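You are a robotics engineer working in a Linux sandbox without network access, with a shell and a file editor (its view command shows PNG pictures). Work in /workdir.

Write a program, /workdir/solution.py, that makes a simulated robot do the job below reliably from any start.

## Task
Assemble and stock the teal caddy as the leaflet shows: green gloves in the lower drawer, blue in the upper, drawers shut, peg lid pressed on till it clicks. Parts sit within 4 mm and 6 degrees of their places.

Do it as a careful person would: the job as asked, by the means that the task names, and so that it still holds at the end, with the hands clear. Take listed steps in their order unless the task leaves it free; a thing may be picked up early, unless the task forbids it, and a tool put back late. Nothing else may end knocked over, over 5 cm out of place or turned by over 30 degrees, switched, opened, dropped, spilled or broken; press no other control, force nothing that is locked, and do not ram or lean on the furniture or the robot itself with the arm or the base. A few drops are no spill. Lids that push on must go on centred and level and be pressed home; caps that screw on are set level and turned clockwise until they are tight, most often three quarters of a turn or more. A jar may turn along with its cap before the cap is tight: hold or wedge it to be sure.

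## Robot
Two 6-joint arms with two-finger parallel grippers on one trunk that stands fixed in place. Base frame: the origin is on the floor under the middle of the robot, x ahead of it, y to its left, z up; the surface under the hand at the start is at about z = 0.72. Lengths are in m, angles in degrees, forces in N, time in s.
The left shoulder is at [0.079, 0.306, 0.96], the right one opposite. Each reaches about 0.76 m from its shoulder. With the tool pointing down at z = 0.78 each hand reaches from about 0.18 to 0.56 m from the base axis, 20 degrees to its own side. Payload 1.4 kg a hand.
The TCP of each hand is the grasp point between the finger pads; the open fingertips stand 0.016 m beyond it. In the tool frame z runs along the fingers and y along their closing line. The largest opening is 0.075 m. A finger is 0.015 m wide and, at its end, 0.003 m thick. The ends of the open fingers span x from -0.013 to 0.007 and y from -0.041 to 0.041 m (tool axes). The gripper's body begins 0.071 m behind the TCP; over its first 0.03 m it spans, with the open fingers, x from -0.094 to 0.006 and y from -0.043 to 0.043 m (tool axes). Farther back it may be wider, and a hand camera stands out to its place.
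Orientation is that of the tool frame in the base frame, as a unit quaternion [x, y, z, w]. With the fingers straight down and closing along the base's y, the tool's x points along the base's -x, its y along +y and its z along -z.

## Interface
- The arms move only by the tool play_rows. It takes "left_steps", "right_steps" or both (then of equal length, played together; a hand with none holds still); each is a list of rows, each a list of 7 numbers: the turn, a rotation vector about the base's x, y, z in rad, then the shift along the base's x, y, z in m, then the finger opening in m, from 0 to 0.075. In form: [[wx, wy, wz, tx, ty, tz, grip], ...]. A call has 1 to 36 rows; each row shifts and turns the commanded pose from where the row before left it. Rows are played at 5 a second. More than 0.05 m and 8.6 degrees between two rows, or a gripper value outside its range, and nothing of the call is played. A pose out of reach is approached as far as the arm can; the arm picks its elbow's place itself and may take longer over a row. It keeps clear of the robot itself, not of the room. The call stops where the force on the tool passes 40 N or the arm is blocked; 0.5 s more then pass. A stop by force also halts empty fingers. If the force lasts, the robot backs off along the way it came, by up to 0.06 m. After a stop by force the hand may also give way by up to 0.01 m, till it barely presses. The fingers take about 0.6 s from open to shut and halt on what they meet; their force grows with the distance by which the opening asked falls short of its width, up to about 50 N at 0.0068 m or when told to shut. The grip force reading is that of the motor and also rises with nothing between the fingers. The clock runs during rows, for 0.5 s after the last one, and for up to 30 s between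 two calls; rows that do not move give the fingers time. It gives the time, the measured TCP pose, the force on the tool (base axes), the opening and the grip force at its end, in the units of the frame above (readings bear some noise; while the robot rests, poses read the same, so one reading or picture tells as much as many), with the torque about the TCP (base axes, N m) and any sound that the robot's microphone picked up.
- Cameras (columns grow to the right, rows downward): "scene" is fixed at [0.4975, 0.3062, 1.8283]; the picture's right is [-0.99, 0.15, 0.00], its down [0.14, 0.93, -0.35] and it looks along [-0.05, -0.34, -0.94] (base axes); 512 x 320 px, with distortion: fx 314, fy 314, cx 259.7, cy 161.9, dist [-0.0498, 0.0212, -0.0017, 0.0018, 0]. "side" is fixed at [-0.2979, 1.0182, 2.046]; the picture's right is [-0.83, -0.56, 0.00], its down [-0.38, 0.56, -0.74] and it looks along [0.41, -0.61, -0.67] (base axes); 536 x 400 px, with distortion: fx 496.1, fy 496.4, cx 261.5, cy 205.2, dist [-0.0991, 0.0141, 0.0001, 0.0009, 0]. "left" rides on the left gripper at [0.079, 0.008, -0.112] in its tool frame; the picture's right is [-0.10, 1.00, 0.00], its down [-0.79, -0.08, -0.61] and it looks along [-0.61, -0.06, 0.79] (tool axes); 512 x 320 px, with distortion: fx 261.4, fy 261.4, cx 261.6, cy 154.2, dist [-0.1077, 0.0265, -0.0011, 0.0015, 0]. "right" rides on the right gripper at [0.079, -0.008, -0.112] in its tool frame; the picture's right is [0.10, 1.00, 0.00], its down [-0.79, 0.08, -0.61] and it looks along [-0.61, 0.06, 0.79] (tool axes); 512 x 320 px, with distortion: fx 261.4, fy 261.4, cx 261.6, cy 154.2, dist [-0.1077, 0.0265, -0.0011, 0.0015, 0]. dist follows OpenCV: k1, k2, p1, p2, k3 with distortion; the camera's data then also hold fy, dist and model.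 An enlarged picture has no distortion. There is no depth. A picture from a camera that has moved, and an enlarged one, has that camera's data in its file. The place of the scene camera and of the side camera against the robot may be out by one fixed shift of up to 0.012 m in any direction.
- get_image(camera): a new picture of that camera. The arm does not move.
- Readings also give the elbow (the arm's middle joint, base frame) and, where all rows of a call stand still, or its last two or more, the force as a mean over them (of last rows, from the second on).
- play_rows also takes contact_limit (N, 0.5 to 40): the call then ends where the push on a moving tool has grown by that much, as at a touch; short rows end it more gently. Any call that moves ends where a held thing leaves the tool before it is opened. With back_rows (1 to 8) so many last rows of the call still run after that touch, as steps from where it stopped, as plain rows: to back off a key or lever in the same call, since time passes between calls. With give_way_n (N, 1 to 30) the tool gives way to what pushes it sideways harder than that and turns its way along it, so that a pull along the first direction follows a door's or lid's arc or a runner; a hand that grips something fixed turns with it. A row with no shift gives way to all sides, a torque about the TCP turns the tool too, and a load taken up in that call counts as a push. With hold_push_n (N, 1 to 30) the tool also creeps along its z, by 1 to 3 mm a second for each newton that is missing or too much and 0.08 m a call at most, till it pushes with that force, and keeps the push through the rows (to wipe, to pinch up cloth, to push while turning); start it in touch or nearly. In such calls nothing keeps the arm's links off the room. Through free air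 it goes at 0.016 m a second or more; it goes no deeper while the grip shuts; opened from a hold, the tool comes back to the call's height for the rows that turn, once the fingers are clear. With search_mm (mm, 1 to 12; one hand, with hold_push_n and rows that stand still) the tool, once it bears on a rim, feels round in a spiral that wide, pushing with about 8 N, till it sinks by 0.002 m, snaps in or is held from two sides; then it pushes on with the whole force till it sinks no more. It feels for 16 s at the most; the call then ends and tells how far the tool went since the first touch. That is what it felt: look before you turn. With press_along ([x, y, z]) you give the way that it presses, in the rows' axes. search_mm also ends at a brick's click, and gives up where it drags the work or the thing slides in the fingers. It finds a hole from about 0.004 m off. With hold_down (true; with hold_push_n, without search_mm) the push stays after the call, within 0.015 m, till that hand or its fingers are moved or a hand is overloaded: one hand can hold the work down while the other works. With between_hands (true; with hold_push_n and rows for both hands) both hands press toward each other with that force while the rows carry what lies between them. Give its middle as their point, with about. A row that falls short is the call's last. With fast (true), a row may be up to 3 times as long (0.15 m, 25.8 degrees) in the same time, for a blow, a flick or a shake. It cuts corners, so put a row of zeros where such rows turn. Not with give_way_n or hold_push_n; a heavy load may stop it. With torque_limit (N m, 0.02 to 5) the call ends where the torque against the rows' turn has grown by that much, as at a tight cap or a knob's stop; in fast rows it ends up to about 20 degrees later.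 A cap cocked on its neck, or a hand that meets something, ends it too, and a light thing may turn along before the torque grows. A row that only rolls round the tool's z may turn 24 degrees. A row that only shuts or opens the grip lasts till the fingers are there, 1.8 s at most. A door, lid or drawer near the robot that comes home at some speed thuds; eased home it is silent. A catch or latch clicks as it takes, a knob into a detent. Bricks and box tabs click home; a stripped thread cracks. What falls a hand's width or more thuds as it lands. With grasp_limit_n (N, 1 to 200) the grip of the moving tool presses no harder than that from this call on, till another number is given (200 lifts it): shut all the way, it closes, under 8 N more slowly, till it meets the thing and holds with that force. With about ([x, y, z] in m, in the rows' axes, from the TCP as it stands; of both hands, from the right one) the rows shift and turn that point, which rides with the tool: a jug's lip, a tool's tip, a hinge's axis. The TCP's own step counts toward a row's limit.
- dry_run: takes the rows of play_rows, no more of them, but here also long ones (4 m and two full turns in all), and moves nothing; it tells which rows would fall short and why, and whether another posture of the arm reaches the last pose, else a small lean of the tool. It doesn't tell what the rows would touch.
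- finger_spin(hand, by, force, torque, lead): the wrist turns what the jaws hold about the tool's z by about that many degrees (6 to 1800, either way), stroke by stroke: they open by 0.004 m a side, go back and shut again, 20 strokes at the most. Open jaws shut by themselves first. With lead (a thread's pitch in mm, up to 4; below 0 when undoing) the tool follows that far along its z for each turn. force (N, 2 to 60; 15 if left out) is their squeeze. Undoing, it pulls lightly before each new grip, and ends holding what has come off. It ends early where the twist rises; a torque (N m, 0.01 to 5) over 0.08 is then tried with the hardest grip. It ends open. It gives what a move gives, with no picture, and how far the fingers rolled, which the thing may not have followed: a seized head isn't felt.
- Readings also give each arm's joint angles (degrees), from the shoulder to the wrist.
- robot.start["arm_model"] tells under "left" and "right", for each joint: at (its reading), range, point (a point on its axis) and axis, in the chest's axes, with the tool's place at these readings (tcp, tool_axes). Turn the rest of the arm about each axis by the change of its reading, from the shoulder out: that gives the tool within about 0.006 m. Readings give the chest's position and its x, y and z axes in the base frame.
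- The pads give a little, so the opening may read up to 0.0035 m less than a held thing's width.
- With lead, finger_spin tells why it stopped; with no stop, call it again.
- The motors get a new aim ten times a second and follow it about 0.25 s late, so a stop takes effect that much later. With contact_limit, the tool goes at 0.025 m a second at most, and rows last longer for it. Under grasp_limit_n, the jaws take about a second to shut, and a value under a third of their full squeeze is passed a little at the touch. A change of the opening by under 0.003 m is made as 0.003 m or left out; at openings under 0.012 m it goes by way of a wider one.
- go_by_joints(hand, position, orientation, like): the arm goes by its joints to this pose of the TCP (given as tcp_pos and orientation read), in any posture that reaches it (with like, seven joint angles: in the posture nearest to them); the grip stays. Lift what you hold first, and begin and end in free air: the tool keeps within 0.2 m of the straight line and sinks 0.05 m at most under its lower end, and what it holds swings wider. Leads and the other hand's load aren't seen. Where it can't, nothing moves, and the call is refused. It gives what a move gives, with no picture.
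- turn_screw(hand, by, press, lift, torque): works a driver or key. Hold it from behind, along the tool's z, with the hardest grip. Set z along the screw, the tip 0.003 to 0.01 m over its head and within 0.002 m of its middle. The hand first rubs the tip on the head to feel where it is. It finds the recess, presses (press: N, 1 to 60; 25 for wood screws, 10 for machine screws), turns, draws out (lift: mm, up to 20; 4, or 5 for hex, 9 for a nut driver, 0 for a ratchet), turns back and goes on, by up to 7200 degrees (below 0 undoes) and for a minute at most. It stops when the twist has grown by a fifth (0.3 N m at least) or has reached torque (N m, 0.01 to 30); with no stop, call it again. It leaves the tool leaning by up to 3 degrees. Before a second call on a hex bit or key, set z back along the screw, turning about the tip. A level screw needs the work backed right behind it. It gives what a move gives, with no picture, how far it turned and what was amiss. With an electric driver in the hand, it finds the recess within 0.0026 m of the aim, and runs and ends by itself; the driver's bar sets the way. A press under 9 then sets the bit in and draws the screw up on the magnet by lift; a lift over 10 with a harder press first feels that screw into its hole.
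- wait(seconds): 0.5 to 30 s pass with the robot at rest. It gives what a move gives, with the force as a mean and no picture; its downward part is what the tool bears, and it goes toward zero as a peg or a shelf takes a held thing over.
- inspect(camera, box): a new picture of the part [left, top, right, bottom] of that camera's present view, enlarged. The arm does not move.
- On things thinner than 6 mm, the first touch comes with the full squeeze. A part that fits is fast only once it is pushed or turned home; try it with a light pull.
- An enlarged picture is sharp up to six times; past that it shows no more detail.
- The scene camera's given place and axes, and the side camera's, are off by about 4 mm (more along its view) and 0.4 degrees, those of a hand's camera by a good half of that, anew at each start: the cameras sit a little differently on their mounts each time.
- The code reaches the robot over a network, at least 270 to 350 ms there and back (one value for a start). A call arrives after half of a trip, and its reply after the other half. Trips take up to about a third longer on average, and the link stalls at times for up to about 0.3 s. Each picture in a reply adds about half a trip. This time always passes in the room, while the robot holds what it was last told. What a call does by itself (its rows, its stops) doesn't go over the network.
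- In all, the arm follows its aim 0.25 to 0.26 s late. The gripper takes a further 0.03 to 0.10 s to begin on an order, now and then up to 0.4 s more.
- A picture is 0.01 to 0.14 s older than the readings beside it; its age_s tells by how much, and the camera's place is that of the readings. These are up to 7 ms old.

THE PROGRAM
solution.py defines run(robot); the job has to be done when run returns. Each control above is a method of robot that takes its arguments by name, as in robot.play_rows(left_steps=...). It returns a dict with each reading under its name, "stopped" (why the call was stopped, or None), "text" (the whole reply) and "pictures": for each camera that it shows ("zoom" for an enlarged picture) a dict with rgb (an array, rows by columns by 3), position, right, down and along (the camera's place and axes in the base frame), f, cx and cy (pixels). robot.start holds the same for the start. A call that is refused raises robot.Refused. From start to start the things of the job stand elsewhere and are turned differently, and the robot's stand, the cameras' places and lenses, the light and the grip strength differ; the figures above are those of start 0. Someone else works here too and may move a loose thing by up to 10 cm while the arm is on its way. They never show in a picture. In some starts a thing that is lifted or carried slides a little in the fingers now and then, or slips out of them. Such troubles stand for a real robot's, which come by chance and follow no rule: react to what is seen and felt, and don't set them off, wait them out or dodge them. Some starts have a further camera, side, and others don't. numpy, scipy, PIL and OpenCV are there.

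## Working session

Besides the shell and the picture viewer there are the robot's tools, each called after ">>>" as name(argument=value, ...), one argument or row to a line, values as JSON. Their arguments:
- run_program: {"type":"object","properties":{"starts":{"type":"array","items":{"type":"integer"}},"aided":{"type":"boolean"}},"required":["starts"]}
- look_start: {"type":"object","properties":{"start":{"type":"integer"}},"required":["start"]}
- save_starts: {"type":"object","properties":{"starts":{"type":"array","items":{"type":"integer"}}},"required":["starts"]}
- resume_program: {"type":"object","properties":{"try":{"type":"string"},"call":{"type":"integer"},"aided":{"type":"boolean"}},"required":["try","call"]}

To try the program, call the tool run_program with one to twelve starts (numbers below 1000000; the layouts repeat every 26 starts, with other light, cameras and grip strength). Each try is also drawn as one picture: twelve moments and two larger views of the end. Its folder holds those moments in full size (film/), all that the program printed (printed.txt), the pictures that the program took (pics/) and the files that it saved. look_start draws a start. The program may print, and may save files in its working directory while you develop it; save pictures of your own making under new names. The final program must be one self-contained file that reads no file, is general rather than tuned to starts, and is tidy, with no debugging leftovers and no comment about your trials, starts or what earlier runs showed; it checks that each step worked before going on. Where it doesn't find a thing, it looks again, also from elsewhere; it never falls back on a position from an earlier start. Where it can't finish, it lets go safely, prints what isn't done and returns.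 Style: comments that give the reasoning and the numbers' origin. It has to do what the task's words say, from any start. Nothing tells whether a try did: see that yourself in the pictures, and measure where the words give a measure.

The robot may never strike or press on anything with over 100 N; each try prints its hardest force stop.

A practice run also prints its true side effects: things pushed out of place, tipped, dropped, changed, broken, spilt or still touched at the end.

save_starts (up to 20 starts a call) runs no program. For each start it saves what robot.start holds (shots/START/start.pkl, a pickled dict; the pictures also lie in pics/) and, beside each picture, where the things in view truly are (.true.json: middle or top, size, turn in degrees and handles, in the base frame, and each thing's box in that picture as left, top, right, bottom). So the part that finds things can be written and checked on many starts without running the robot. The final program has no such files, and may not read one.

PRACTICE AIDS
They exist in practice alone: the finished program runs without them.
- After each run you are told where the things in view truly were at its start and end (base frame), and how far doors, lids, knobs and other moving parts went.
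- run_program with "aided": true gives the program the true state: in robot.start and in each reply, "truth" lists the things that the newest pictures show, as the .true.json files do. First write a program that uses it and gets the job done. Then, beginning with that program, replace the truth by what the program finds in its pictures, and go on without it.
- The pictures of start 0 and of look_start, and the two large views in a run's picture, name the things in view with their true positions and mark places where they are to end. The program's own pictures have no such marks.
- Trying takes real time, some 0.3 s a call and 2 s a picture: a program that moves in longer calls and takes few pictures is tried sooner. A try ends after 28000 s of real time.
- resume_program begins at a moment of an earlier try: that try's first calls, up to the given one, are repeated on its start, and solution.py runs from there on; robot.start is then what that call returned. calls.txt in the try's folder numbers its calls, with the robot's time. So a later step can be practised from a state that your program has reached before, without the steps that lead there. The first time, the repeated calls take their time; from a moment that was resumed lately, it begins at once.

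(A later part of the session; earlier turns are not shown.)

```bash
cd /workdir; cat src/shapes.py
```

```text
# ---------------------------------------------------------------- shapes

# The parts tray's floor: the table top at 0.72 and 4 mm of tray.
TRAY_Z = 0.724
# Colours as they show from above in neutral light, in which the tray is GREY.
GREY, TABLE, WHITE, TEAL = (112, 114, 118), (62, 62, 66), (205, 205, 205), (42, 135, 135)
BLACK, DARK = (48, 48, 48), (70, 72, 75)
# A drawer's floor gets less light than its rim.
SHELTERED = (135, 135, 135)


class Solid:
    """A convex piece of a thing: the hull of points given in mm. One that isn't sharp hides things but has no edges to fit."""

    def __init__(self, points, colour, sharp=True):
        hull = ConvexHull(np.asarray(points, float) / 1000)
        self.corners, self.triangles = hull.points[hull.vertices], hull.points[hull.simplices]
        self.colour, self.sharp = np.asarray(colour, float), sharp
        middle = self.corners.mean(0)
        self.ball = np.r_[middle, np.linalg.norm(self.corners - middle, axis=1).max()]
        planes, face = np.unique(hull.equations.round(7) + 0.0, axis=0, return_inverse=True)
        self.normals, self.offsets, face = planes[:, :3], -planes[:, 3], face.ravel()
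        i, k = np.nonzero(face[:, None] < face[hull.neighbors])
        self.edges = np.stack([self.triangles[i, k - 1], self.triangles[i, k - 2]], 1)
        self.edge_faces = np.c_[face[i], face[hull.neighbors[i, k]]]
        a, b = self.normals[self.edge_faces.T]
        # Facets of a round wall meet at 30 degrees or less: those edges show only as outline.
        self.crease = (a * b).sum(1) < 0.8


def box(x, y, z, colour, sharp=True):
    return Solid(list(itertools.product(x, y, z)), colour, sharp)


def rounded(x, y, z, radius):
    """Points on a box whose edges are rounded."""
    a, b = np.radians(np.meshgrid((0, 30, 60, 90), (0, 30, 60, 90))).reshape(2, -1)
    corner = radius * (1 - np.c_[np.cos(a) * np.cos(b), np.sin(a) * np.cos(b), np.sin(b)])
    return np.vstack([np.array(at) + corner * inward for at, inward in
                      zip(itertools.product(x, y, z), itertools.product((1, -1), repeat=3))])


def lathe(*steps):
    """A round thing from (height, radius, colour of the stretch above)."""
    a = np.arange(24) * math.pi / 12
    # 1.005: a 24-sided ring is on average that much narrower than the circle through its corners.
    ring = lambda z, r: np.c_[1.005 * r * np.cos(a), 1.005 * r * np.sin(a), np.full(24, z)]
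    return [Solid(np.vstack([ring(*low[:2]), ring(*high[:2])]), low[2]) for low, high in zip(steps, steps[1:]) if high[0] > low[0]]


def rim(x, y, z, thick, colour):
    inner = (y[0] + thick, y[1] - thick)
    return [box(x, (y[0], inner[0]), z, colour), box(x, (inner[1], y[1]), z, colour),
            box((x[0], x[0] + thick), inner, z, colour), box((x[1] - thick, x[1]), inner, z, colour)]


def caddy_shape():
    """The caddy about the middle of its foot: its front is toward -x, the drawer tower toward +y."""
    side = [(-75, 3), (75, 3), (75, 61.6), (10.5, 61.6), (-75, 39.3)]
    solids = [Solid([(x, y, z) for x, z in side for y in (-130, -127)], TEAL)]
    blocks = [((-75, 75), (-130, 130), (0, 3)),
              ((-75, 75), (127, 130), (3, 104.5)), ((-75, 75), (25, 28), (3, 104.5)), ((72, 75), (28, 127), (3, 104.5)),
              ((72, 75), (-127, 25), (3, 61.6)), ((-75, -72), (-127, 25), (3, 39.3)),
              ((-75, 72), (28, 35.4), (49.5, 52.7)), ((-75, 72), (119.6, 127), (49.5, 52.7))]
    for a, b in (-5.3, -2.5), (2.5, 5.3):
        blocks += [((a, b), (-127, -123.4), (3, 48.6)), ((a, b), (21.4, 25), (3, 48.6))]
        for y in -25, -77:
            blocks += [((-29.8, -8.3), (y + a, y + b), (3, 11.5)), ((-72, -68.4), (y + a, y + b), (3, 31))]
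        blocks += [((8.3, 29.8), (a - 51, b - 51), (3, 11.5)), ((68.4, 72), (a - 51, b - 51), (3, 37))]
    return solids + [box(*block, TEAL) for block in blocks]


def divider_shape(length, height):
    return [box((-length / 2, length / 2), (-2, 2), (0, height), WHITE)]


def holder_shape(length):
    return [box((-length / 2, length / 2), y, (0, 13.4), DARK) for y in ((-6.4, -2.5), (2.5, 6.4))]


def trimmed(boxes, radius):
    """Boxes that together make up a larger one, with the edges of that one rounded."""
    spans = [1000 * np.array([s.corners.min(0), s.corners.max(0)]) for s in boxes]
    points = rounded(*zip(np.min(spans, (0, 1)), np.max(spans, (0, 1))), radius)
    return [Solid(np.clip(points, *span), s.colour) for s, span in zip(boxes, spans)]


def drawer_shape():
    """A drawer about the middle of its box's foot, the handle toward -x."""
    x, y = (-72.7, 72.7), (-47.5, 47.5)
    return (trimmed([box(x, y, (0, 3), SHELTERED)] + rim(x, y, (3, 42.4), 2.2, WHITE), 1.8)
            + trimmed([box((-92.5, -71), (-5, 5), (12, 33.5), WHITE)], 1.5))


def lid_shape():
    x, y = (-75, 75), (-52.5, 52.5)
    return (trimmed([box(x, y, (5, 7.6), WHITE)] + rim(x, y, (7.6, 17.2), 2.8, WHITE), 2)
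            + [box((-71.5, 71.5), (-49, 49), (0, 5), WHITE)] + lathe((7.6, 11, WHITE), (41.3, 11, WHITE), (45.3, 7, WHITE)))


def glove_shape(glove, band):
    stretches = ((-55, -23.5), glove), ((-23.5, 23.5), band), ((23.5, 55), glove)
    return trimmed([box(x, (-28.3, 28.3), (0, 21.4), colour) for x, colour in stretches], 7)


def tray_shape():
    x, y = (-190, 190), (-390, 390)
    return [box(x, y, (-4, 0), GREY)] + rim(x, y, (0, 14), 3, GREY)


def tape_shape():
    """A ring of 24 wedges round a white core."""
    def wedges(inner, outer, colour):
        for a in np.arange(24) * math.pi / 12:
            ring = [(r * math.cos(b), r * math.sin(b)) for r, b in
                    ((inner, a), (outer, a), (outer, a + math.pi / 12), (inner, a + math.pi / 12))]
            yield Solid([(x, y, z) for x, y in ring for z in (0, 25)], colour)
    return [*wedges(14.5, 24.5, (205, 160, 110)), *wedges(12.7, 14.5, WHITE)]


PINK, BROWN, YELLOW, PURPLE = (200, 115, 155), (115, 60, 25), (215, 190, 35), (95, 50, 160)
PALE, CREAM = (200, 185, 195), (190, 185, 165)
SHAPES = dict(
    # What stands behind the tray, the leaflet among it, begins 25 mm from its rim and is kept clear of as a wall.
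    beyond=[box((215, 300), (-600, 600), (0, 400), TABLE)],
    tray=tray_shape(), caddy=caddy_shape(), drawer=drawer_shape(), lid=lid_shape(), tape=tape_shape(),
    long=divider_shape(151, 58), short=divider_shape(69, 46),
    long_holder=holder_shape(79), short_holder=holder_shape(40),
    green=glove_shape((155, 205, 165), (35, 125, 55)), blue=glove_shape((135, 170, 215), (20, 55, 160)),
    red=[box((-18, 18), (-28, 28), (0, 80), (190, 32, 30))],
    pink=lathe((0, 19, PINK), (12, 19, PALE), (69, 19, PINK), (78, 19, PINK), (93, 11, WHITE), (112, 11, WHITE)),
    brown=lathe((0, 14.3, BROWN), (9, 14.3, CREAM), (44, 14.3, BROWN), (51, 14.3, BROWN), (60, 9.6, BLACK), (78, 9.6, BLACK)),
    yellow=lathe((0, 19.1, YELLOW), (69, 19.1, YELLOW), (69, 19.5, YELLOW), (80, 19.5, YELLOW)),
    purple=lathe((0, 17.5, WHITE), (13, 17.5, PURPLE), (62, 17.5, WHITE), (75, 17.5, WHITE), (75, 15.6, PURPLE), (75.2, 15.6, PURPLE)))


def hand_shape(opening):
    """The fingers at this opening (m) and the gripper's body, in the tool's frame."""
    # Each ring: z, its span in x, and how far its inner and outer face lie outside the opening.
    rings = [(13.5, -5.6, 4.9, 0.1, 3.3), (-1, -18.7, 4.3, 0, 5.2), (-26, -40.9, 5.7, 1.5, 12.2),
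             (-54, -85, 5.3, 5, 24.6), (-64.5, -85, 5.3, 5, 24.6)]
    solids = [box((-92, 6), (-48, 48), (-88, -67), BLACK, False)]
    for side in -1, 1:
        y = lambda outside: side * (500 * opening + outside)
        corners = [[(a, y(i), z), (b, y(i), z), (b, y(o), z), (a, y(o), z)] for z, a, b, i, o in rings]
        solids += [Solid(low + high, BLACK) for low, high in zip(corners, corners[1:])]
    return solids


def wrist_shape(camera_y):
    """What lies behind the gripper's body: the motors, and the camera on its stalk."""
    return [box((-80, -8), (-36, 36), (-250, -88), BLACK), box((-8, 70), (-10, 10), (-140, -110), BLACK),
            box((64, 99), (camera_y - 14, camera_y + 14), (-135, -99), BLACK)]


def skin(solids, step):
    """Points about this far apart all over the solids."""
    points = []
    for a, b, c in np.vstack([s.triangles for s in solids]):
        n = int(np.linalg.norm([b - a, c - a, c - b], axis=1).max() / step) + 1
        i, j = np.tril_indices(n + 1)
        points.append(a + np.outer(i, b - a) / n + np.outer(j, c - b) / n)
    points = np.vstack(points)
    return points[np.unique(np.round(points / (0.6 * step)), axis=0, return_index=True)[1]]
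```

```bash
cd /workdir; cat src/job.py
```

```text
# ---------------------------------------------------------------- the ways to fit a part

class Fitting:
    """Brings a part to its seat. Offsets are poses of the part in the seat's frame."""

    LEAD, WATCHED = np.eye(4), False
    # How far (mm, degrees) a part may be seen to sit from its seat along and about each axis.
    LEEWAY = [6, 6, 4, 6, 6, 180]

    def __init__(self, bench, step, arm, part, grasp, width, seat, offsets):
        self.bench, self.step, self.arm, self.part, self.grasp, self.width = bench, step, arm, part, grasp, width
        self.seat, self.offsets, self.last = seat, offsets, offsets[-1]

    @staticmethod
    def ways(step):
        """The ways to end the step, each as a cost, a turn of the seat, and the offsets that the hand has to reach."""
        turns = range(0, 360, 10) if YAWS[step.kind] == [0] else (0, 180)
        return [(0.3 * (yaw != 0), turn(z=yaw), [shift(0, 0, 70), np.eye(4)]) for yaw in turns]

    def carry_out(self):
        bench, arm, part = self.bench, self.arm, self.part
        bench.use(arm, bench.watcher if self.WATCHED else None)
        if self.WATCHED:
            poses = [bench.caddy.world() @ self.seat @ T for T in (self.last, shift(0, 0, 70) @ self.offsets[0], *self.offsets[:2])]
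            bench.watch(arm, part, poses[-1], [T @ self.grasp for T in [shift(0, 0, 60) @ part.world()] + poses])
        if not arm.held:
            bench.pick(arm, part, self.grasp, self.width)
        try:
            self.insert()
        except Trouble:
            self.withdraw()
            raise
        bench.let_go(arm, bench.caddy)
        self.leave()

    def tool(self, offset):
        return self.bench.caddy.world() @ self.seat @ offset @ inv(self.part.local)

    def offset(self):
        return inv(self.bench.caddy.world() @ self.seat) @ self.part.world()

    def error(self, offset):
        """The part's shift (mm) and turn (degrees) from this offset, at the end that leads."""
        return twist_between(offset @ self.LEAD, self.offset() @ self.LEAD) * np.repeat([1000, 180 / math.pi], 3)

    def see(self):
        self.bench.look(self.arm, self.part, self.bench.caddy)
        note('  at', self.error(np.eye(4)), 'in hand', tw(np.eye(4), self.part.local @ self.grasp), true_of(self.part))  #dev

    def go(self, *offsets, pace=3, free=False):
        self.bench.go(self.arm, *map(self.tool, offsets), pace=pace, free=free)

    def arrive(self, offset):
        self.bench.travel(self.arm, self.tool(offset))
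        self.see()

    def steer(self, offset, within):
        """Goes to an offset in free air and looks, till the part is within these errors of it."""
        for _ in range(4):
            self.go(offset, pace=4, free=True)
            self.see()
            if (np.abs(self.error(offset)) < within).all():
                break

    def clear_height(self):
        """How far over its seat the part is above all that stands round it (mm)."""
        seat = self.bench.caddy.world() @ self.seat
        return 1000 * self.bench.relief().rise([seat], self.part.skin(), 7)[0]

    def insert(self):
        top, last = self.clear_height(), 1000 * self.last[2, 3]
        self.arrive(shift(0, 0, max(top, last) + 18))
        self.steer(shift(0, 0, max(top, last + 5)), [1.5, 1.5, 5, 2, 2, 180])
        if top > last + 25:
            self.go(shift(0, 0, last + 10), pace=5, free=True)
            self.see()
        self.go(shift(0, 0, last - 1.5))
        self.see()
        if self.error(self.last)[2] > 5:
            raise Trouble(f'{self.step.name} rests on something above its place')

    def withdraw(self):
        """Frees the part, so that the hand can rise with it."""

    def leave(self):
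        self.bench.go(self.arm, shift(0, 0, 35) @ self.arm.tool.world(), pace=6)

    def check(self):
        self.bench.belief.put(self.part, self.seat, self.bench.caddy, spreads(2, 2))
        hits = self.bench.look(self.arm, self.part).get(self.part, [])
        note('done', self.step.name, self.error(np.eye(4)), f'{support(hits):.2f}/{len(hits)}', true_of(self.part))  #dev


class Gloves(Fitting):
    """The hand is wider than the tower, so it lets the bundle go as low as it gets."""

    @staticmethod
    def ways(step):
        return [(0.1 * (yaw != 0) + h / 30, turn(z=yaw), [shift(0, 0, 110 - 1000 * step.seat[2, 3]), shift(0, 0, h)])
                for yaw in (0, 180) for h in range(0, 66, 4)]


class Plate(Fitting):
    """A divider has 1 mm of play each way. Its far corner goes in first and finds the far wall by touch."""

    WATCHED = True

    @staticmethod
    def ways(step):
        """At full stretch the long one is leant toward the robot, set as deep as its play allows, and left to slide down."""
        near, _, ribs = step.heights
        leans = [(0, 0)] + [(4, ribs - 14), (7, ribs - 8)] * (step.kind == 'long')
        return [(0.3 * (lean > 0) + lean / 15, np.eye(4), [shift(x, 0, z) @ turn(x=-lean) for x, z in ((-8, near + 20), (0, ribs), (0, last))])
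                for lean, last in leans]

    def at(self, along, across, height, pitch=0.0):
        half = 1000 * self.part.high[0]
        return shift(along - half, across, height) @ pose(self.last[:3, :3]) @ turn(y=pitch) @ shift(half, 0, 0)

    def feet(self):
        """The two lower corners in the seat's frame (mm)."""
        return 1000 * apply(self.offset(), [(self.part.low[0], 0, 0), (self.part.high[0], 0, 0)])

    def sink(self, height, pitch, below):
        """Goes down to this height; while the plate stays on a wall or rib, rubs it round till it drops in."""
        self.go(self.at(1, 0, height, pitch), pace=2.5)
        for radius in 1.5, 2.5, 3.5, None:
            self.see()
            if self.feet()[:, 2].max() < below:
                return np.abs(self.feet()[:, 1]).max() < 3
            if radius:
                note('  rub', radius)  #dev
                turns = np.arange(17) * math.pi / 4
                self.go(*[self.at(0.5 + 0.6 * radius * math.sin(a / 2), radius * math.sin(a), height, pitch) for a in turns], pace=5)
        return False

    def insert(self):
        near, far, ribs = self.step.heights
        last = 1000 * self.last[2, 3]
        # The far corner has to be 4 mm under the far wall's top while the near one is 4 mm over the near wall's.
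        pitch = max(1.5, math.degrees((near + 8 - far) / (2000 * self.part.high[0])))
        self.arrive(self.at(-9, 0, near + 20))
        for _ in range(3):
            self.steer(self.at(-5, 0, near + 4, pitch), [2.5, 1, 2.5, 1, 1, 0.8])
            self.go(self.at(1.5, 0, near + 3, pitch), self.at(1.5, 0, near - 2, min(pitch, 3)), pace=2)
            if self.sink(ribs - 8, 0.5, ribs - 4) and self.sink(last - 2.5, 0, last + 3.5):
                return
            self.go(self.at(0, 0, near + 6), pace=4)
        raise Trouble(f'{self.step.name} does not go into its slots')


class Drawer(Fitting):
    """A drawer has 2 mm of play to each side, and the lower one 2.5 mm in height."""

    LEAD, WATCHED = shift(73, 0, 0), True
    # This far out its nose is at the tower's mouth.
    MOUTH = -147

    @staticmethod
    def ways(step):
        return [(0, np.eye(4), [shift(Drawer.MOUTH - 9, 0, 30), shift(Drawer.MOUTH - 9, 0, 3), np.eye(4)])]

    def at(self, x, height, pitch=0.0):
        return shift(x, 0, height) @ self.LEAD @ turn(y=pitch) @ inv(self.LEAD)

    def insert(self):
        lift, play = self.step.heights
        self.arrive(self.at(self.MOUTH - 11, lift + 22, 5))
        for _ in range(4):
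            self.go(self.at(self.MOUTH - 9, lift, 3), pace=4, free=True)
            self.see()
            self.steer(self.at(self.MOUTH - 4, lift, 2), [3, 1.2, play, 0.8, 1, 0.8])
            self.go(self.at(self.MOUTH + 9, lift, 2), pace=2)
            self.see()
            if self.error(np.eye(4))[0] > self.MOUTH + 4:
                break
        else:
            raise Trouble(f'{self.step.name} does not go into the tower')
        self.go(self.at(self.MOUTH + 16, 0.8, 0.5), self.at(-105, 0.8), pace=4)
        for x in -55, -10, 1.5:
            self.see()
            self.go(self.at(x, 0.8), pace=5)
        self.see()

    def withdraw(self):
        if self.arm.is_holding() and self.MOUTH - 5 < self.error(np.eye(4))[0] and abs(self.error(np.eye(4))[1:3]).max() < 10:
            self.go(self.at(self.MOUTH - 12, 0.8), pace=5)

    def leave(self):
        back = self.bench.caddy.world()[:3, :3] @ (-15, 0, 25)
        self.bench.go(self.arm, shift(*back) @ self.arm.tool.world(), pace=5)


class Lid(Fitting):
    WATCHED = True

    @staticmethod
    def ways(step):
        return [(0.3 * (yaw != 0), turn(z=yaw), [shift(0, 0, 50), shift(0, 0, 10), np.eye(4)]) for yaw in (0, 180)]

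    def insert(self):
        self.arrive(shift(0, 0, 28))
        self.steer(shift(0, 0, 10), [0.8, 0.8, 3, 0.8, 0.8, 0.6])
        self.go(shift(0, 0, -3), pace=2)
        self.see()
        for force in 17, 22, 27:
            if 'snap' in self.arm.press(np.array([0, 0, -force])):
                return self.see()
        raise Trouble('the lid does not click')


# ---------------------------------------------------------------- the leaflet

class Step:
    def __init__(self, name, kind, seat, fitting=Fitting, heights=()):
        self.name, self.kind, self.seat, self.fitting, self.heights = name, kind, seat, fitting, heights


# Seats are in the caddy's frame. A divider's heights over its seat: the near wall, the far wall, the highest ribs.
STEPS = [
    Step('the long divider', 'long', shift(0, -51, 3) @ turn(z=90), Plate, (56.4, 101.5, 45.6)),
    Step('the back divider', 'short', shift(37, -51, 3), Plate, (58, 58.6, 34)),
    Step('the front right divider', 'short', shift(-37, -77, 3), Plate, (36.3, 58, 28)),
    Step('the front left divider', 'short', shift(-37, -25, 3), Plate, (36.3, 58, 28)),
    Step('the lower drawer', 'drawer', shift(-0.7, 77.5, 3), Drawer, (1.2, 0.8)),
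    Step('the green gloves', 'green', shift(-1, 77.5, 6), Gloves),
    Step('the upper drawer', 'drawer', shift(-0.7, 77.5, 52.7), Drawer, (4, 2.5)),
    Step('the blue gloves', 'blue', shift(-1, 77.5, 55.7), Gloves),
    Step('the peg lid', 'lid', shift(0, 77.5, 100), Lid),
    Step('the tape roll', 'tape', shift(0, 77.5, 107.6)),
    Step('the purple gauze roll', 'purple', shift(-37, -103, 3)),
    Step('the yellow tub', 'yellow', shift(-37, -51, 3)),
    Step('the brown bottle', 'brown', shift(-37, 1, 3)),
    Step('the red carton', 'red', shift(37, -90, 3)),
    Step('the pink bottle', 'pink', shift(37, -12, 3))]

# Both arms work best with the caddy here: nearer, a hand's camera meets the trunk when it brings a drawer.
HANDY = np.array([0.565, -0.03])


class Job(Bench):
    def __init__(self, robot):
        super().__init__(robot)
        self.done, self.origin = [], None

    def plan(self, step):
        """The best part, arm, grasp and way for a step, as their worth and a fitting."""
        ways, relief = step.fitting.ways(step), self.relief()
        poses = [[self.caddy.world() @ step.seat @ S @ offset for offset in offsets] for _, S, offsets in ways]
        best = (-9.0, None)
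        for part, arm in itertools.product(self.loose(), self.arms):
            if part.kind == step.kind:
                value, way, grasp, width = Choice(arm, part, relief).best(poses, [way[0] for way in ways], relief)
                if value > best[0]:
                    best = (value, step.fitting(self, step, arm, part, grasp, width, step.seat @ ways[way][1], ways[way][2]))
        return best

    def worth_at(self, place, step):
        """The worth of the best plan for a step, if the caddy stood at this place."""
        here, self.caddy.local = self.caddy.local, place
        value = self.plan(step)[0]
        self.caddy.local = here
        return value

    def places(self, solids, yaws):
        """Poses to which the caddy can be slid without these solids touching anything. It may end 5 cm from where it stood."""
        points = skin(solids, 0.004)
        points = points[points[:, 2] < 0.001] + (0, 0, 0.006)
        relief, here = self.relief(self.caddy), self.caddy.world()
        spots = [pose(None, X) for X in grid(pose(None, self.origin), 44, 44) if np.linalg.norm(X - self.origin) < 0.0435]
        spots = [T for T in spots if relief.rise([between(here, T, 0.5)], points, 2)[0] < 0]
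        found = []
        for yaw in yaws:
            turned = [T @ turn(z=yaw) for T in spots]
            free = np.flatnonzero(relief.rise(turned, points, 4) < 0)
            spots, found = [spots[i] for i in free], found + [turned[i] for i in free]
        return found

    def arrange(self, step):
        """Slides the caddy as near to its handy place as it may go. Only the long divider may call for another.

        That one stands across the arm, so that the hand can't lean out to it unless the caddy is turned.
        """
        floor, lane = box((-75, 75), (-130, 130), (0, 3), TEAL), box((-229, -75), (30, 125), (0, 3), WHITE)
        here = self.caddy.world()
        place = min(self.places([floor, lane], [0]), default=here, key=lambda T: np.linalg.norm((T[:2, 3] - HANDY) * (2, 1)))
        if abs(here[0, 3] - place[0, 3]) < 0.012 and abs(here[1, 3] - place[1, 3]) < 0.025 and abs(heading(here)) < 2.5:
            place = here
        if step.kind == 'long' and self.worth_at(place, step) < 0.55:
            others = self.places([floor], range(0, -25, -2))
            # The wrist is about 0.17 m to the right of the slot's middle; what counts is its distance from the shoulder.
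            others.sort(key=lambda T: np.linalg.norm(apply(T, (0, -0.22, 0))[:2] - self.arms[1].chain.point[0, :2]))
            place = max([place, here] + others[:10], key=lambda T: self.worth_at(T, step) + 0.15 * (T is here))
        if place is not here:
            self.slide(place)

    def recover(self):
        """Notes what has slipped, gets both hands clear and looks at the whole tray afresh."""
        for arm in self.arms:
            if arm.held and not arm.is_holding():
                self.lose(arm.held)
                arm.held = None
            if not arm.held and not arm.parked:
                arm.set_grip(max(arm.opening + 0.007, 0.02))
        self.survey()

    def carry_out(self, step):
        fitting = None
        for attempt in range(5):
            try:
                if attempt:
                    self.recover()
                if self.caddy in self.missing:
                    raise Trouble('the caddy is not seen')
                if not (fitting and fitting.arm.held):
                    if not self.done or step.kind in ('short', 'drawer'):
                        self.arrange(step)
                    value, fitting = self.plan(step)
                    if fitting is None:
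                        raise Trouble(f'{step.name} is not seen, or neither arm can bring it to its place')
                    tell_plan(value, fitting)  #dev
                fitting.carry_out()
                break
            except Trouble as trouble:
                print(f'Attempt {attempt + 1} at {step.name}: {trouble}.')
                note('TROUBLE', trouble)  #dev
                checkpoint(self, 'trouble')  #dev
        else:
            raise Trouble(f'{step.name} could not be fitted')
        fitting.check()
        self.done.append(fitting.part)

    def begin(self):
        self.find_tray()
        for _ in range(3):
            if self.missing:
                self.survey()
        for arm in self.arms:
            self.calibrate(arm)
        self.origin = self.caddy.world()[:3, 3]
```

```bash
cd /workdir; cat src/bench.py
```

```text
# ---------------------------------------------------------------- finding things and handling them

class Trouble(Exception):
    """Something did not go as planned; another attempt may mend it."""


class Thing(Node):
    def __init__(self, kind):
        super().__init__(np.eye(4), None, SHAPES[kind], 0.003 if kind == 'tray' else 0.0005)
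        self.kind, self.holder = kind, None
        self.low, self.high = self.corners().min(0), self.corners().max(0)
        self.round = YAWS.get(kind) == [0]

    def slack(self, mm=30, degrees=20):
        """Doubt about a thing that stands: it stays level and at its height, and a round one has no turn to tell."""
        return spreads([mm, mm, 0.15], [0.07, 0.07, 0.01 if self.round else degrees])

    def skin(self):
        return skin(self.solids, 0.004)


def mosaic(tiles):
    """One picture from enlarged parts of the same view."""
    f = tiles[0]['f']
    spans = [(np.array([[0, 0], t['rgb'].shape[1::-1]]) - (t['cx'], t['cy'])) * f / t['f'] for t in tiles]
    low, high = np.min(spans, (0, 1)), np.max(spans, (0, 1))
    rgb = np.zeros(np.r_[(high - low)[::-1], 3].astype(int), np.uint8)
    for tile, span in zip(tiles, spans):
        M = np.c_[np.eye(2) * f / tile['f'], span[0] - low]
        cv2.warpAffine(np.asarray(tile['rgb'], np.uint8), M, rgb.shape[1::-1], rgb, cv2.INTER_LINEAR, cv2.BORDER_TRANSPARENT)
    return dict(rgb=rgb, f=f, cx=-low[0], cy=-low[1])


def grid(T, x, y):
    """Places 4 mm apart, up to x and y mm from the middle of T."""
    return apply(T, np.array(np.meshgrid(np.arange(-x, x, 4), np.arange(-y, y, 4), [0])).reshape(3, -1).T / 1000)


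# What lies on the tray, coloured and large things first, with the turns (degrees) in which each looks different.
YAWS = dict(caddy=range(0, 360, 4), green=range(-90, 90, 9), blue=range(-90, 90, 9), red=range(-90, 90, 10),
            tape=[0], pink=[0], yellow=[0], purple=[0], brown=[0],
            drawer=range(-90, 90, 6), lid=range(-90, 90, 6), long=range(-88, 90, 4), short=range(-90, 90, 9))
COUNTS, PLATES = dict(drawer=2, short=3), ('long', 'short')
# With fewer edge points than this in view, a thing counts as hidden.
TELLING = 20
# Right sightings are 0.6 to 0.9 alike.
ALIKE = 0.48


class Bench:
    """The tray with what stands on it, and the two arms that work there."""

    def __init__(self, robot):
        self.robot, self.belief = robot, Belief()
        self.overhead = self.belief.add(Node(camera_pose(robot.start['pictures']['scene'])), spreads(8, 0.4))
        self.arms = [Arm(robot, self.belief, hand) for hand in ('left', 'right')]
        self.tray = self.new('tray')
        self.tray.local = pose(None, (0.55, 0, TRAY_Z))
        self.things, self.missing = [], [self.new(kind) for kind in YAWS for _ in range(COUNTS.get(kind, 1))]
        self.caddy = self.missing[0]
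        self.watcher = None

    def new(self, kind):
        thing = Thing(kind)
        return self.belief.add(thing, thing.slack())

    def scene(self):
        return [self.tray] + self.things + [arm.tool for arm in self.arms]

    def standing(self):
        return [t for t in self.things if all(t is not arm.held for arm in self.arms)]

    def loose(self):
        """What stands on the tray itself."""
        return [t for t in self.things if t.parent is None and t.kind in YAWS]

    def relief(self, *without):
        return Relief([self.tray] + [t for t in self.standing() if t not in without and t.parent not in without], self.tray)

    # ---- looking from above

    def sightings(self, picture, thing):
        """Where on the free part of the tray a thing might stand, each turned to fit best."""
        poses = candidates(picture, thing, [self.tray], self.vacant(grid(self.tray.world(), 185, 385)), [turn(z=yaw) for yaw in YAWS[thing.kind]])
        found = []
        # Only its small handle tells a drawer's front from its back.
        for T in poses + [T @ turn(z=180) for T in poses if thing.kind == 'drawer']:
            best = Sighting(picture, thing, T, self.scene())
            for degrees in (3, -3, 1.2, -1.2) * (not thing.round):
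                while best.likeness > ALIKE / 2:
                    other = Sighting(picture, thing, turned(best.pose, degrees), self.scene())
                    if other.strength <= best.strength:
                        break
                    best = other
            found.append(best)
        return found

    def adopt(self, thing, T):
        """The camera's error is nearly the same for a thing and for the tray under it."""
        self.belief.put(thing, inv(self.tray.world()) @ T, self.tray, thing.slack(3, 1.5))
        self.belief.rehang(thing, None)
        self.missing.remove(thing)
        self.things.append(thing)
        if thing.kind in PLATES and thing.holder is None:
            holder = thing.holder = self.new(thing.kind + '_holder')
            self.belief.put(holder, np.eye(4), thing, spreads([1, 0.3, 0.1], 0.3))
            self.belief.rehang(holder, None)
            self.things.append(holder)

    def vacant(self, places):
        """Those of the places on which nothing stands."""
        for t in self.loose():
            X = apply(inv(t.world()), places)
            places = places[~((X > t.low - 0.008) & (X < t.high + 0.008))[:, :2].all(1)]
        return places

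    def find_tray(self):
        self.use()
        for _ in range(3):
            self.view = Picture(self.robot.get_image(camera='scene')['pictures']['scene'], self.overhead)
            saved, fits = self.belief.save(), []
            for T in candidates(self.view, self.tray, [], grid(pose(None, (0.55, 0, TRAY_Z)), 200, 300), [turn(z=yaw) for yaw in range(-30, 31, 2)]):
                self.belief.put(self.tray, T, None, self.tray.slack())
                fits.append((support(self.belief.fit([self.view], [self.tray], self.scene(), (6, 4, 3))[self.tray]), self.belief.save()))
                self.belief.restore(saved)
            score, state = max(fits, key=lambda fit: fit[0], default=(0, None))
            if score > SEEN:
                return self.belief.restore(state)
        raise Trouble('the parts tray is not seen')

    def overview(self):
        """The tray from the scene camera, in tiles enlarged three times: about a pixel a millimetre."""
        self.use()
        uv = self.view.project(apply(self.tray.world(), list(itertools.product((-0.2, 0.2), (-0.4, 0.4), (0, 0.1)))))
        low, high, size = np.maximum(uv.min(0), 0), np.minimum(uv.max(0), self.view.size), self.view.size // 3
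        corners = [np.linspace(min(a, b - s), b - s, math.ceil((b - a) / (0.93 * s))) for a, b, s in zip(low, high, size)]
        boxes = [np.r_[corner, corner + size].astype(int).tolist() for corner in itertools.product(*corners)]
        picture = Picture(mosaic([self.robot.inspect(camera='scene', box=b)['pictures']['zoom'] for b in boxes]), self.overhead)
        picture.detail = detail(picture.rgb)
        return picture

    def lose(self, thing):
        self.things.remove(thing)
        self.missing.append(thing)

    def survey(self):
        """Checks that everything is where it is believed to be, and searches the tray for what is not."""
        picture = self.overview()
        self.belief.register([picture], [self.tray], self.scene())
        sightings = {thing: Sighting(picture, thing, thing.world(), self.scene()) for thing in self.standing() if thing.kind in YAWS}
        for thing in self.loose():
            if sightings[thing].likeness < ALIKE or apart(sightings[thing].pose, thing.world())[0] > 7:
                note('lost', thing.kind, sightings[thing].likeness, apart(sightings[thing].pose, thing.world())[0])  #dev
                self.lose(thing)
        for thing, sighting in sightings.items():
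            if thing not in self.missing and thing.parent not in self.missing:
                sighting.claim()
        # A drawer's wall looks like a divider, so large things come first, and the sighting that explains the most.
        for kinds in set(YAWS) - set(PLATES), YAWS, YAWS:
            found = [s for thing in {t.kind: t for t in self.missing if t.kind in kinds}.values() for s in self.sightings(picture, thing)]
            while found:
                best = max(found, key=Sighting.weigh)
                found.remove(best)
                thing = next((t for t in self.missing if t.kind == best.thing.kind), None)
                if thing and best.likeness > ALIKE and len(self.vacant(best.pose[None, :3, 3])):
                    self.adopt(thing, best.pose)
                    best.claim()
                    note('found', thing.kind, best.likeness, thing.world()[:2, 3] * 1000, heading(best.pose))  #dev
                elif best.likeness > 0.25:  #dev
                    note('left', best.thing.kind, best.likeness, best.strength)  #dev
        show(self, picture, 'survey')  #dev

    # ---- looking with a hand's camera

    def look(self, arm, *wanted):
        """Fits the fingers, then what stands, then what is held. Raises Trouble if a wanted thing isn't where it should show."""
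        pictures, scene, held = [arm.picture()], self.scene(), arm.held
        hits = self.belief.register(pictures, [arm.tool], scene)
        if self.watcher and wanted and wanted[0].parent:
            part = wanted[0]
            pictures.append(self.watcher.picture(apply(part.world(), list(itertools.product(
                *zip(part.low - (0.03, 0.03, 0.05), part.high + (0.03, 0.03, 0.015)))))))
        for thing in wanted:
            if thing.parent is None:
                self.belief.loosen(thing, thing.slack(1.5, 1))
        hits.update(self.belief.register(pictures, self.standing(), scene))
        if held and (len(pictures) > 1 or held.kind not in PLATES):
            # The pads fix a held thing across their faces; along them it may have slid or swung.
            self.belief.loosen(held, spreads([3, 0.1, 3], [0.1, 5, 0.1]), inv(held.local))
            hits.update(self.belief.register(pictures, [held], scene))
        show(self, pictures, arm.hand, hits)  #dev
        for thing in wanted:
            if len(hits.get(thing, [])) >= TELLING and support(hits[thing]) < SEEN:
                raise Trouble(f'the {thing.kind} is not where it was')
        return hits

    def watch(self, worker, part, T, tools):
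        """A hand's camera can't tell a held part's depth, so the other hand is set to see it from the side, near pose T."""
        arm = self.arms[worker is self.arms[0]]
        scene = [Node(T, None, part.solids), Node(tools[-1], None, hand_shape(0.01) + worker.back), self.caddy]
        points = apply(T, np.random.default_rng(0).permutation(part.skin())[:100])
        bones = np.vstack([worker.bones(tool) for tool in tools])

        def merit(view):
            eye = apply(view, arm.mount[:3, 3])
            rays = (points - eye) / np.linalg.norm(points - eye, axis=1)[:, None]
            gap = np.linalg.norm(arm.bones(view)[:, None] - bones, axis=2).min()
            # Hands and links are up to 0.11 m thick; a view 30 degrees off the worker's own is good enough.
            return min(np.mean(cast(eye, rays, scene)[3] == 0), (gap - 0.12) / 0.05, 2 * abs(rays.mean(0) @ tools[-1][:3, 1]))

        # At a tilt of 68 degrees less its elevation the camera has the part in view below the fingers.
        views = np.array([pose(None, points.mean(0)) @ turn(z=azimuth) @ turn(y=elevation) @ shift(-distance, 0, 0) @ turn(y=-elevation)
                          @ aim(0, 68 - elevation) @ pose(None, -arm.mount[:3, 3]) for azimuth in range(-90, 91, 10)
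                          for elevation in (36, 44, 52) for distance in (340, 400, 460)])
        views = views[arm.ease(views) > 0.3]
        merits = [merit(view) for view in views]
        if self.watcher is not arm or merit(arm.tool.world()) < max(merits) - 0.15:
            self.use(arm)
            self.travel(arm, views[np.argmax(merits)])
            self.look(arm)
        self.watcher = arm
        note('watch', merit(arm.tool.world()), max(merits), arm.tool.world()[:3, 3] * 1000)  #dev

    def calibrate(self, arm):
        """A few looks at the tray from well above it teach the belief the arm's errors."""
        self.use(arm)
        for x, y, z, azimuth, tilt in (-110, 180, 230, 0, 5), (-90, 130, 200, -35, 20), (-60, 200, 190, 20, 30), (-110, 90, 190, 0, 12):
            spot = pose(None, self.tray.world()[:3, 3]) @ shift(x, arm.side * y, z)
            views = [shift(-back, 0, 0) @ spot @ aim(arm.side * azimuth, tilt + back / 4) for back in range(0, 121, 20)]
            self.travel(arm, views[np.argmax(np.minimum(arm.ease(views), 0.7))])
            self.look(arm)

    # ---- moving

    def use(self, *arms):
        """Arms that aren't needed wait beside the trunk, out of the way and out of the scene camera's view."""
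        for arm in self.arms:
            if arm not in arms and not arm.parked:
                self.travel(arm, pose(None, (0.2, arm.side * 0.45, 0.96)) @ aim(arm.side * 45, 10))
                arm.parked, self.watcher = True, None

    def body(self, arm):
        """Points all over the hand and what it holds, in the tool's frame."""
        points = arm.skin(max(arm.grip, arm.opening))
        return np.vstack([points, apply(arm.held.local, arm.held.skin())]) if arm.held else points

    def route(self, arm, goal):
        """Poses that pass over everything, along the arc that the joints describe or, where that is better, inside it."""
        start, relief, body = arm.tool.world(), self.relief(), self.body(arm)
        a, b = arm.chain.inverse([start, goal])[0]
        shares = np.linspace(0, 1, 3 + int(np.abs(b - a).max() / 0.03))
        arc = [start] + [arm.chain.forward(a + (b - a) * s) for s in shares[1:-1]] + [goal]
        routes = []
        for inward in 0, 25, 50, 90:
            poses = [shift(-inward * math.sin(math.pi * s), 0, 0) @ T for s, T in zip(shares, arc)]
            rises = np.maximum(relief.rise(poses, body, 14) + 0.008, 0)
            rises = np.max([rises, np.r_[rises[1:], 0], np.r_[0, rises[:-1]]], 0)
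            rises = np.minimum(np.maximum.accumulate(rises), np.maximum.accumulate(rises[::-1])[::-1])
            poses = [shift(0, 0, 1000 * rise) @ T for rise, T in zip(rises, poses)]
            routes.append((rises.max() + inward / 4000 + np.clip(0.1 - arm.ease(poses), 0, 1).mean(), poses))
        return min(routes, key=lambda route: route[0])[1]

    def travel(self, arm, goal):
        """Up, across and down."""
        start, poses = arm.tool.world(), self.route(arm, goal)
        note('  route top', 1000 * max(T[2, 3] for T in poses), 'ease', arm.ease(poses).min())  #dev
        # Each corner is named twice, so that the lagging arm doesn't cut it.
        up, down = line(start, poses[0], 14), line(poses[-1], goal, 12)
        self.go(arm, *up, *poses[:-1:3], poses[-1], poses[-1], *down, pace=34)

    def go(self, arm, *goals, **options):
        if max(apart(arm.tool.world(), T)[0] for T in goals) > 0.3 or len(goals) > 1:
            stopped = arm.move(*goals, **options)
            if stopped:
                raise Trouble(f'the {arm.hand} arm was stopped: {stopped}')

    def seize(self, arm, part, grasp, width):
        """Comes down on a part in steps, looking at each, and shuts the fingers on it."""
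        arm.grip = approach_opening(width)
        self.travel(arm, shift(0, 0, 45) @ part.world() @ grasp)
        self.look(arm, part)
        self.go(arm, shift(0, 0, 20) @ part.world() @ grasp, pace=7)
        self.look(arm, part)
        self.go(arm, part.world() @ grasp, pace=5)
        arm.settle(part.world() @ grasp, 1.8)
        arm.set_grip(0, grasp_limit_n=SQUEEZE.get(part.kind, 200))
        arm.width = width
        if not arm.is_holding():
            raise Trouble(f'the fingers shut to {1000 * arm.opening:.1f} mm on the {part.kind}')

    def pick(self, arm, part, grasp, width):
        self.seize(arm, part, grasp, width)
        arm.held, arm.source = part, part.world()
        # The pads centre and square the part; along their faces it lies as the hand happened to meet it.
        slack = twist_between(part.world() @ grasp, arm.tool.world()) * (1, 0, 1, 0, 1, 0)
        self.belief.put(part, inv(nudged(grasp, slack)), arm.tool, spreads([2, 0.3, 2], [0.5, 2, 0.5]), grasp)

    def let_go(self, arm, parent):
        part, arm.held = arm.held, None
        self.belief.rehang(part, parent)
        self.belief.loosen(part, spreads(1.5, 1.5))
        arm.release()

    def slide(self, place):
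        """Pulls the caddy over the tray by its middle wall. It is turned at that end of the way where it is to stand askew."""
        caddy = self.caddy
        square, askew = sorted((caddy.world(), place), key=lambda T: abs(heading(T)))
        legs = [pose(square[:3, :3], askew[:3, 3]), place]
        _, _, grasp, width, arm = max(((*Choice(arm, caddy, self.relief()).best([legs], [0], self.relief(caddy)), arm)
                                       for arm in self.arms), key=lambda option: option[0])
        if grasp is None:
            raise Trouble('neither arm can slide the caddy')
        note('slide', arm.hand, caddy.world()[:2, 3] * 1000, heading(caddy.world()), 'to', place[:2, 3] * 1000, heading(place), 'at', grasp[0, 3] * 1000, 'tilt', math.degrees(math.acos(-grasp[2, 2])))  #dev
        self.use(arm)
        self.seize(arm, caddy, grasp, width)
        for leg in legs:
            for _ in range(3):
                mm, degrees = apart(caddy.world(), leg)
                if mm < 3.5 and degrees < 1.2:
                    break
                hold = inv(caddy.world()) @ arm.tool.world()
                arm.haul(leg @ hold)
                moved = arm.tool.world() @ inv(hold)
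                self.belief.put(caddy, pose(None, (*moved[:2, 3], TRAY_Z)) @ turn(z=heading(moved)), None, caddy.slack(4, 2))
                self.look(arm, caddy)
                note('  caddy', tw(leg, caddy.world()), 'guess', tw(caddy.world(), moved), true_of('caddy'))  #dev
        arm.release()
        self.go(arm, shift(0, 0, 35) @ arm.tool.world(), pace=6)
        self.look(arm, caddy)
        note('slid', tw(place, caddy.world()), true_of('caddy'))  #dev


# Things that may give in a grip are held with this many newtons; all others with the full squeeze.
SQUEEZE = dict(green=20, blue=20, red=20, purple=20, yellow=25, tape=25, pink=30, brown=30)
```

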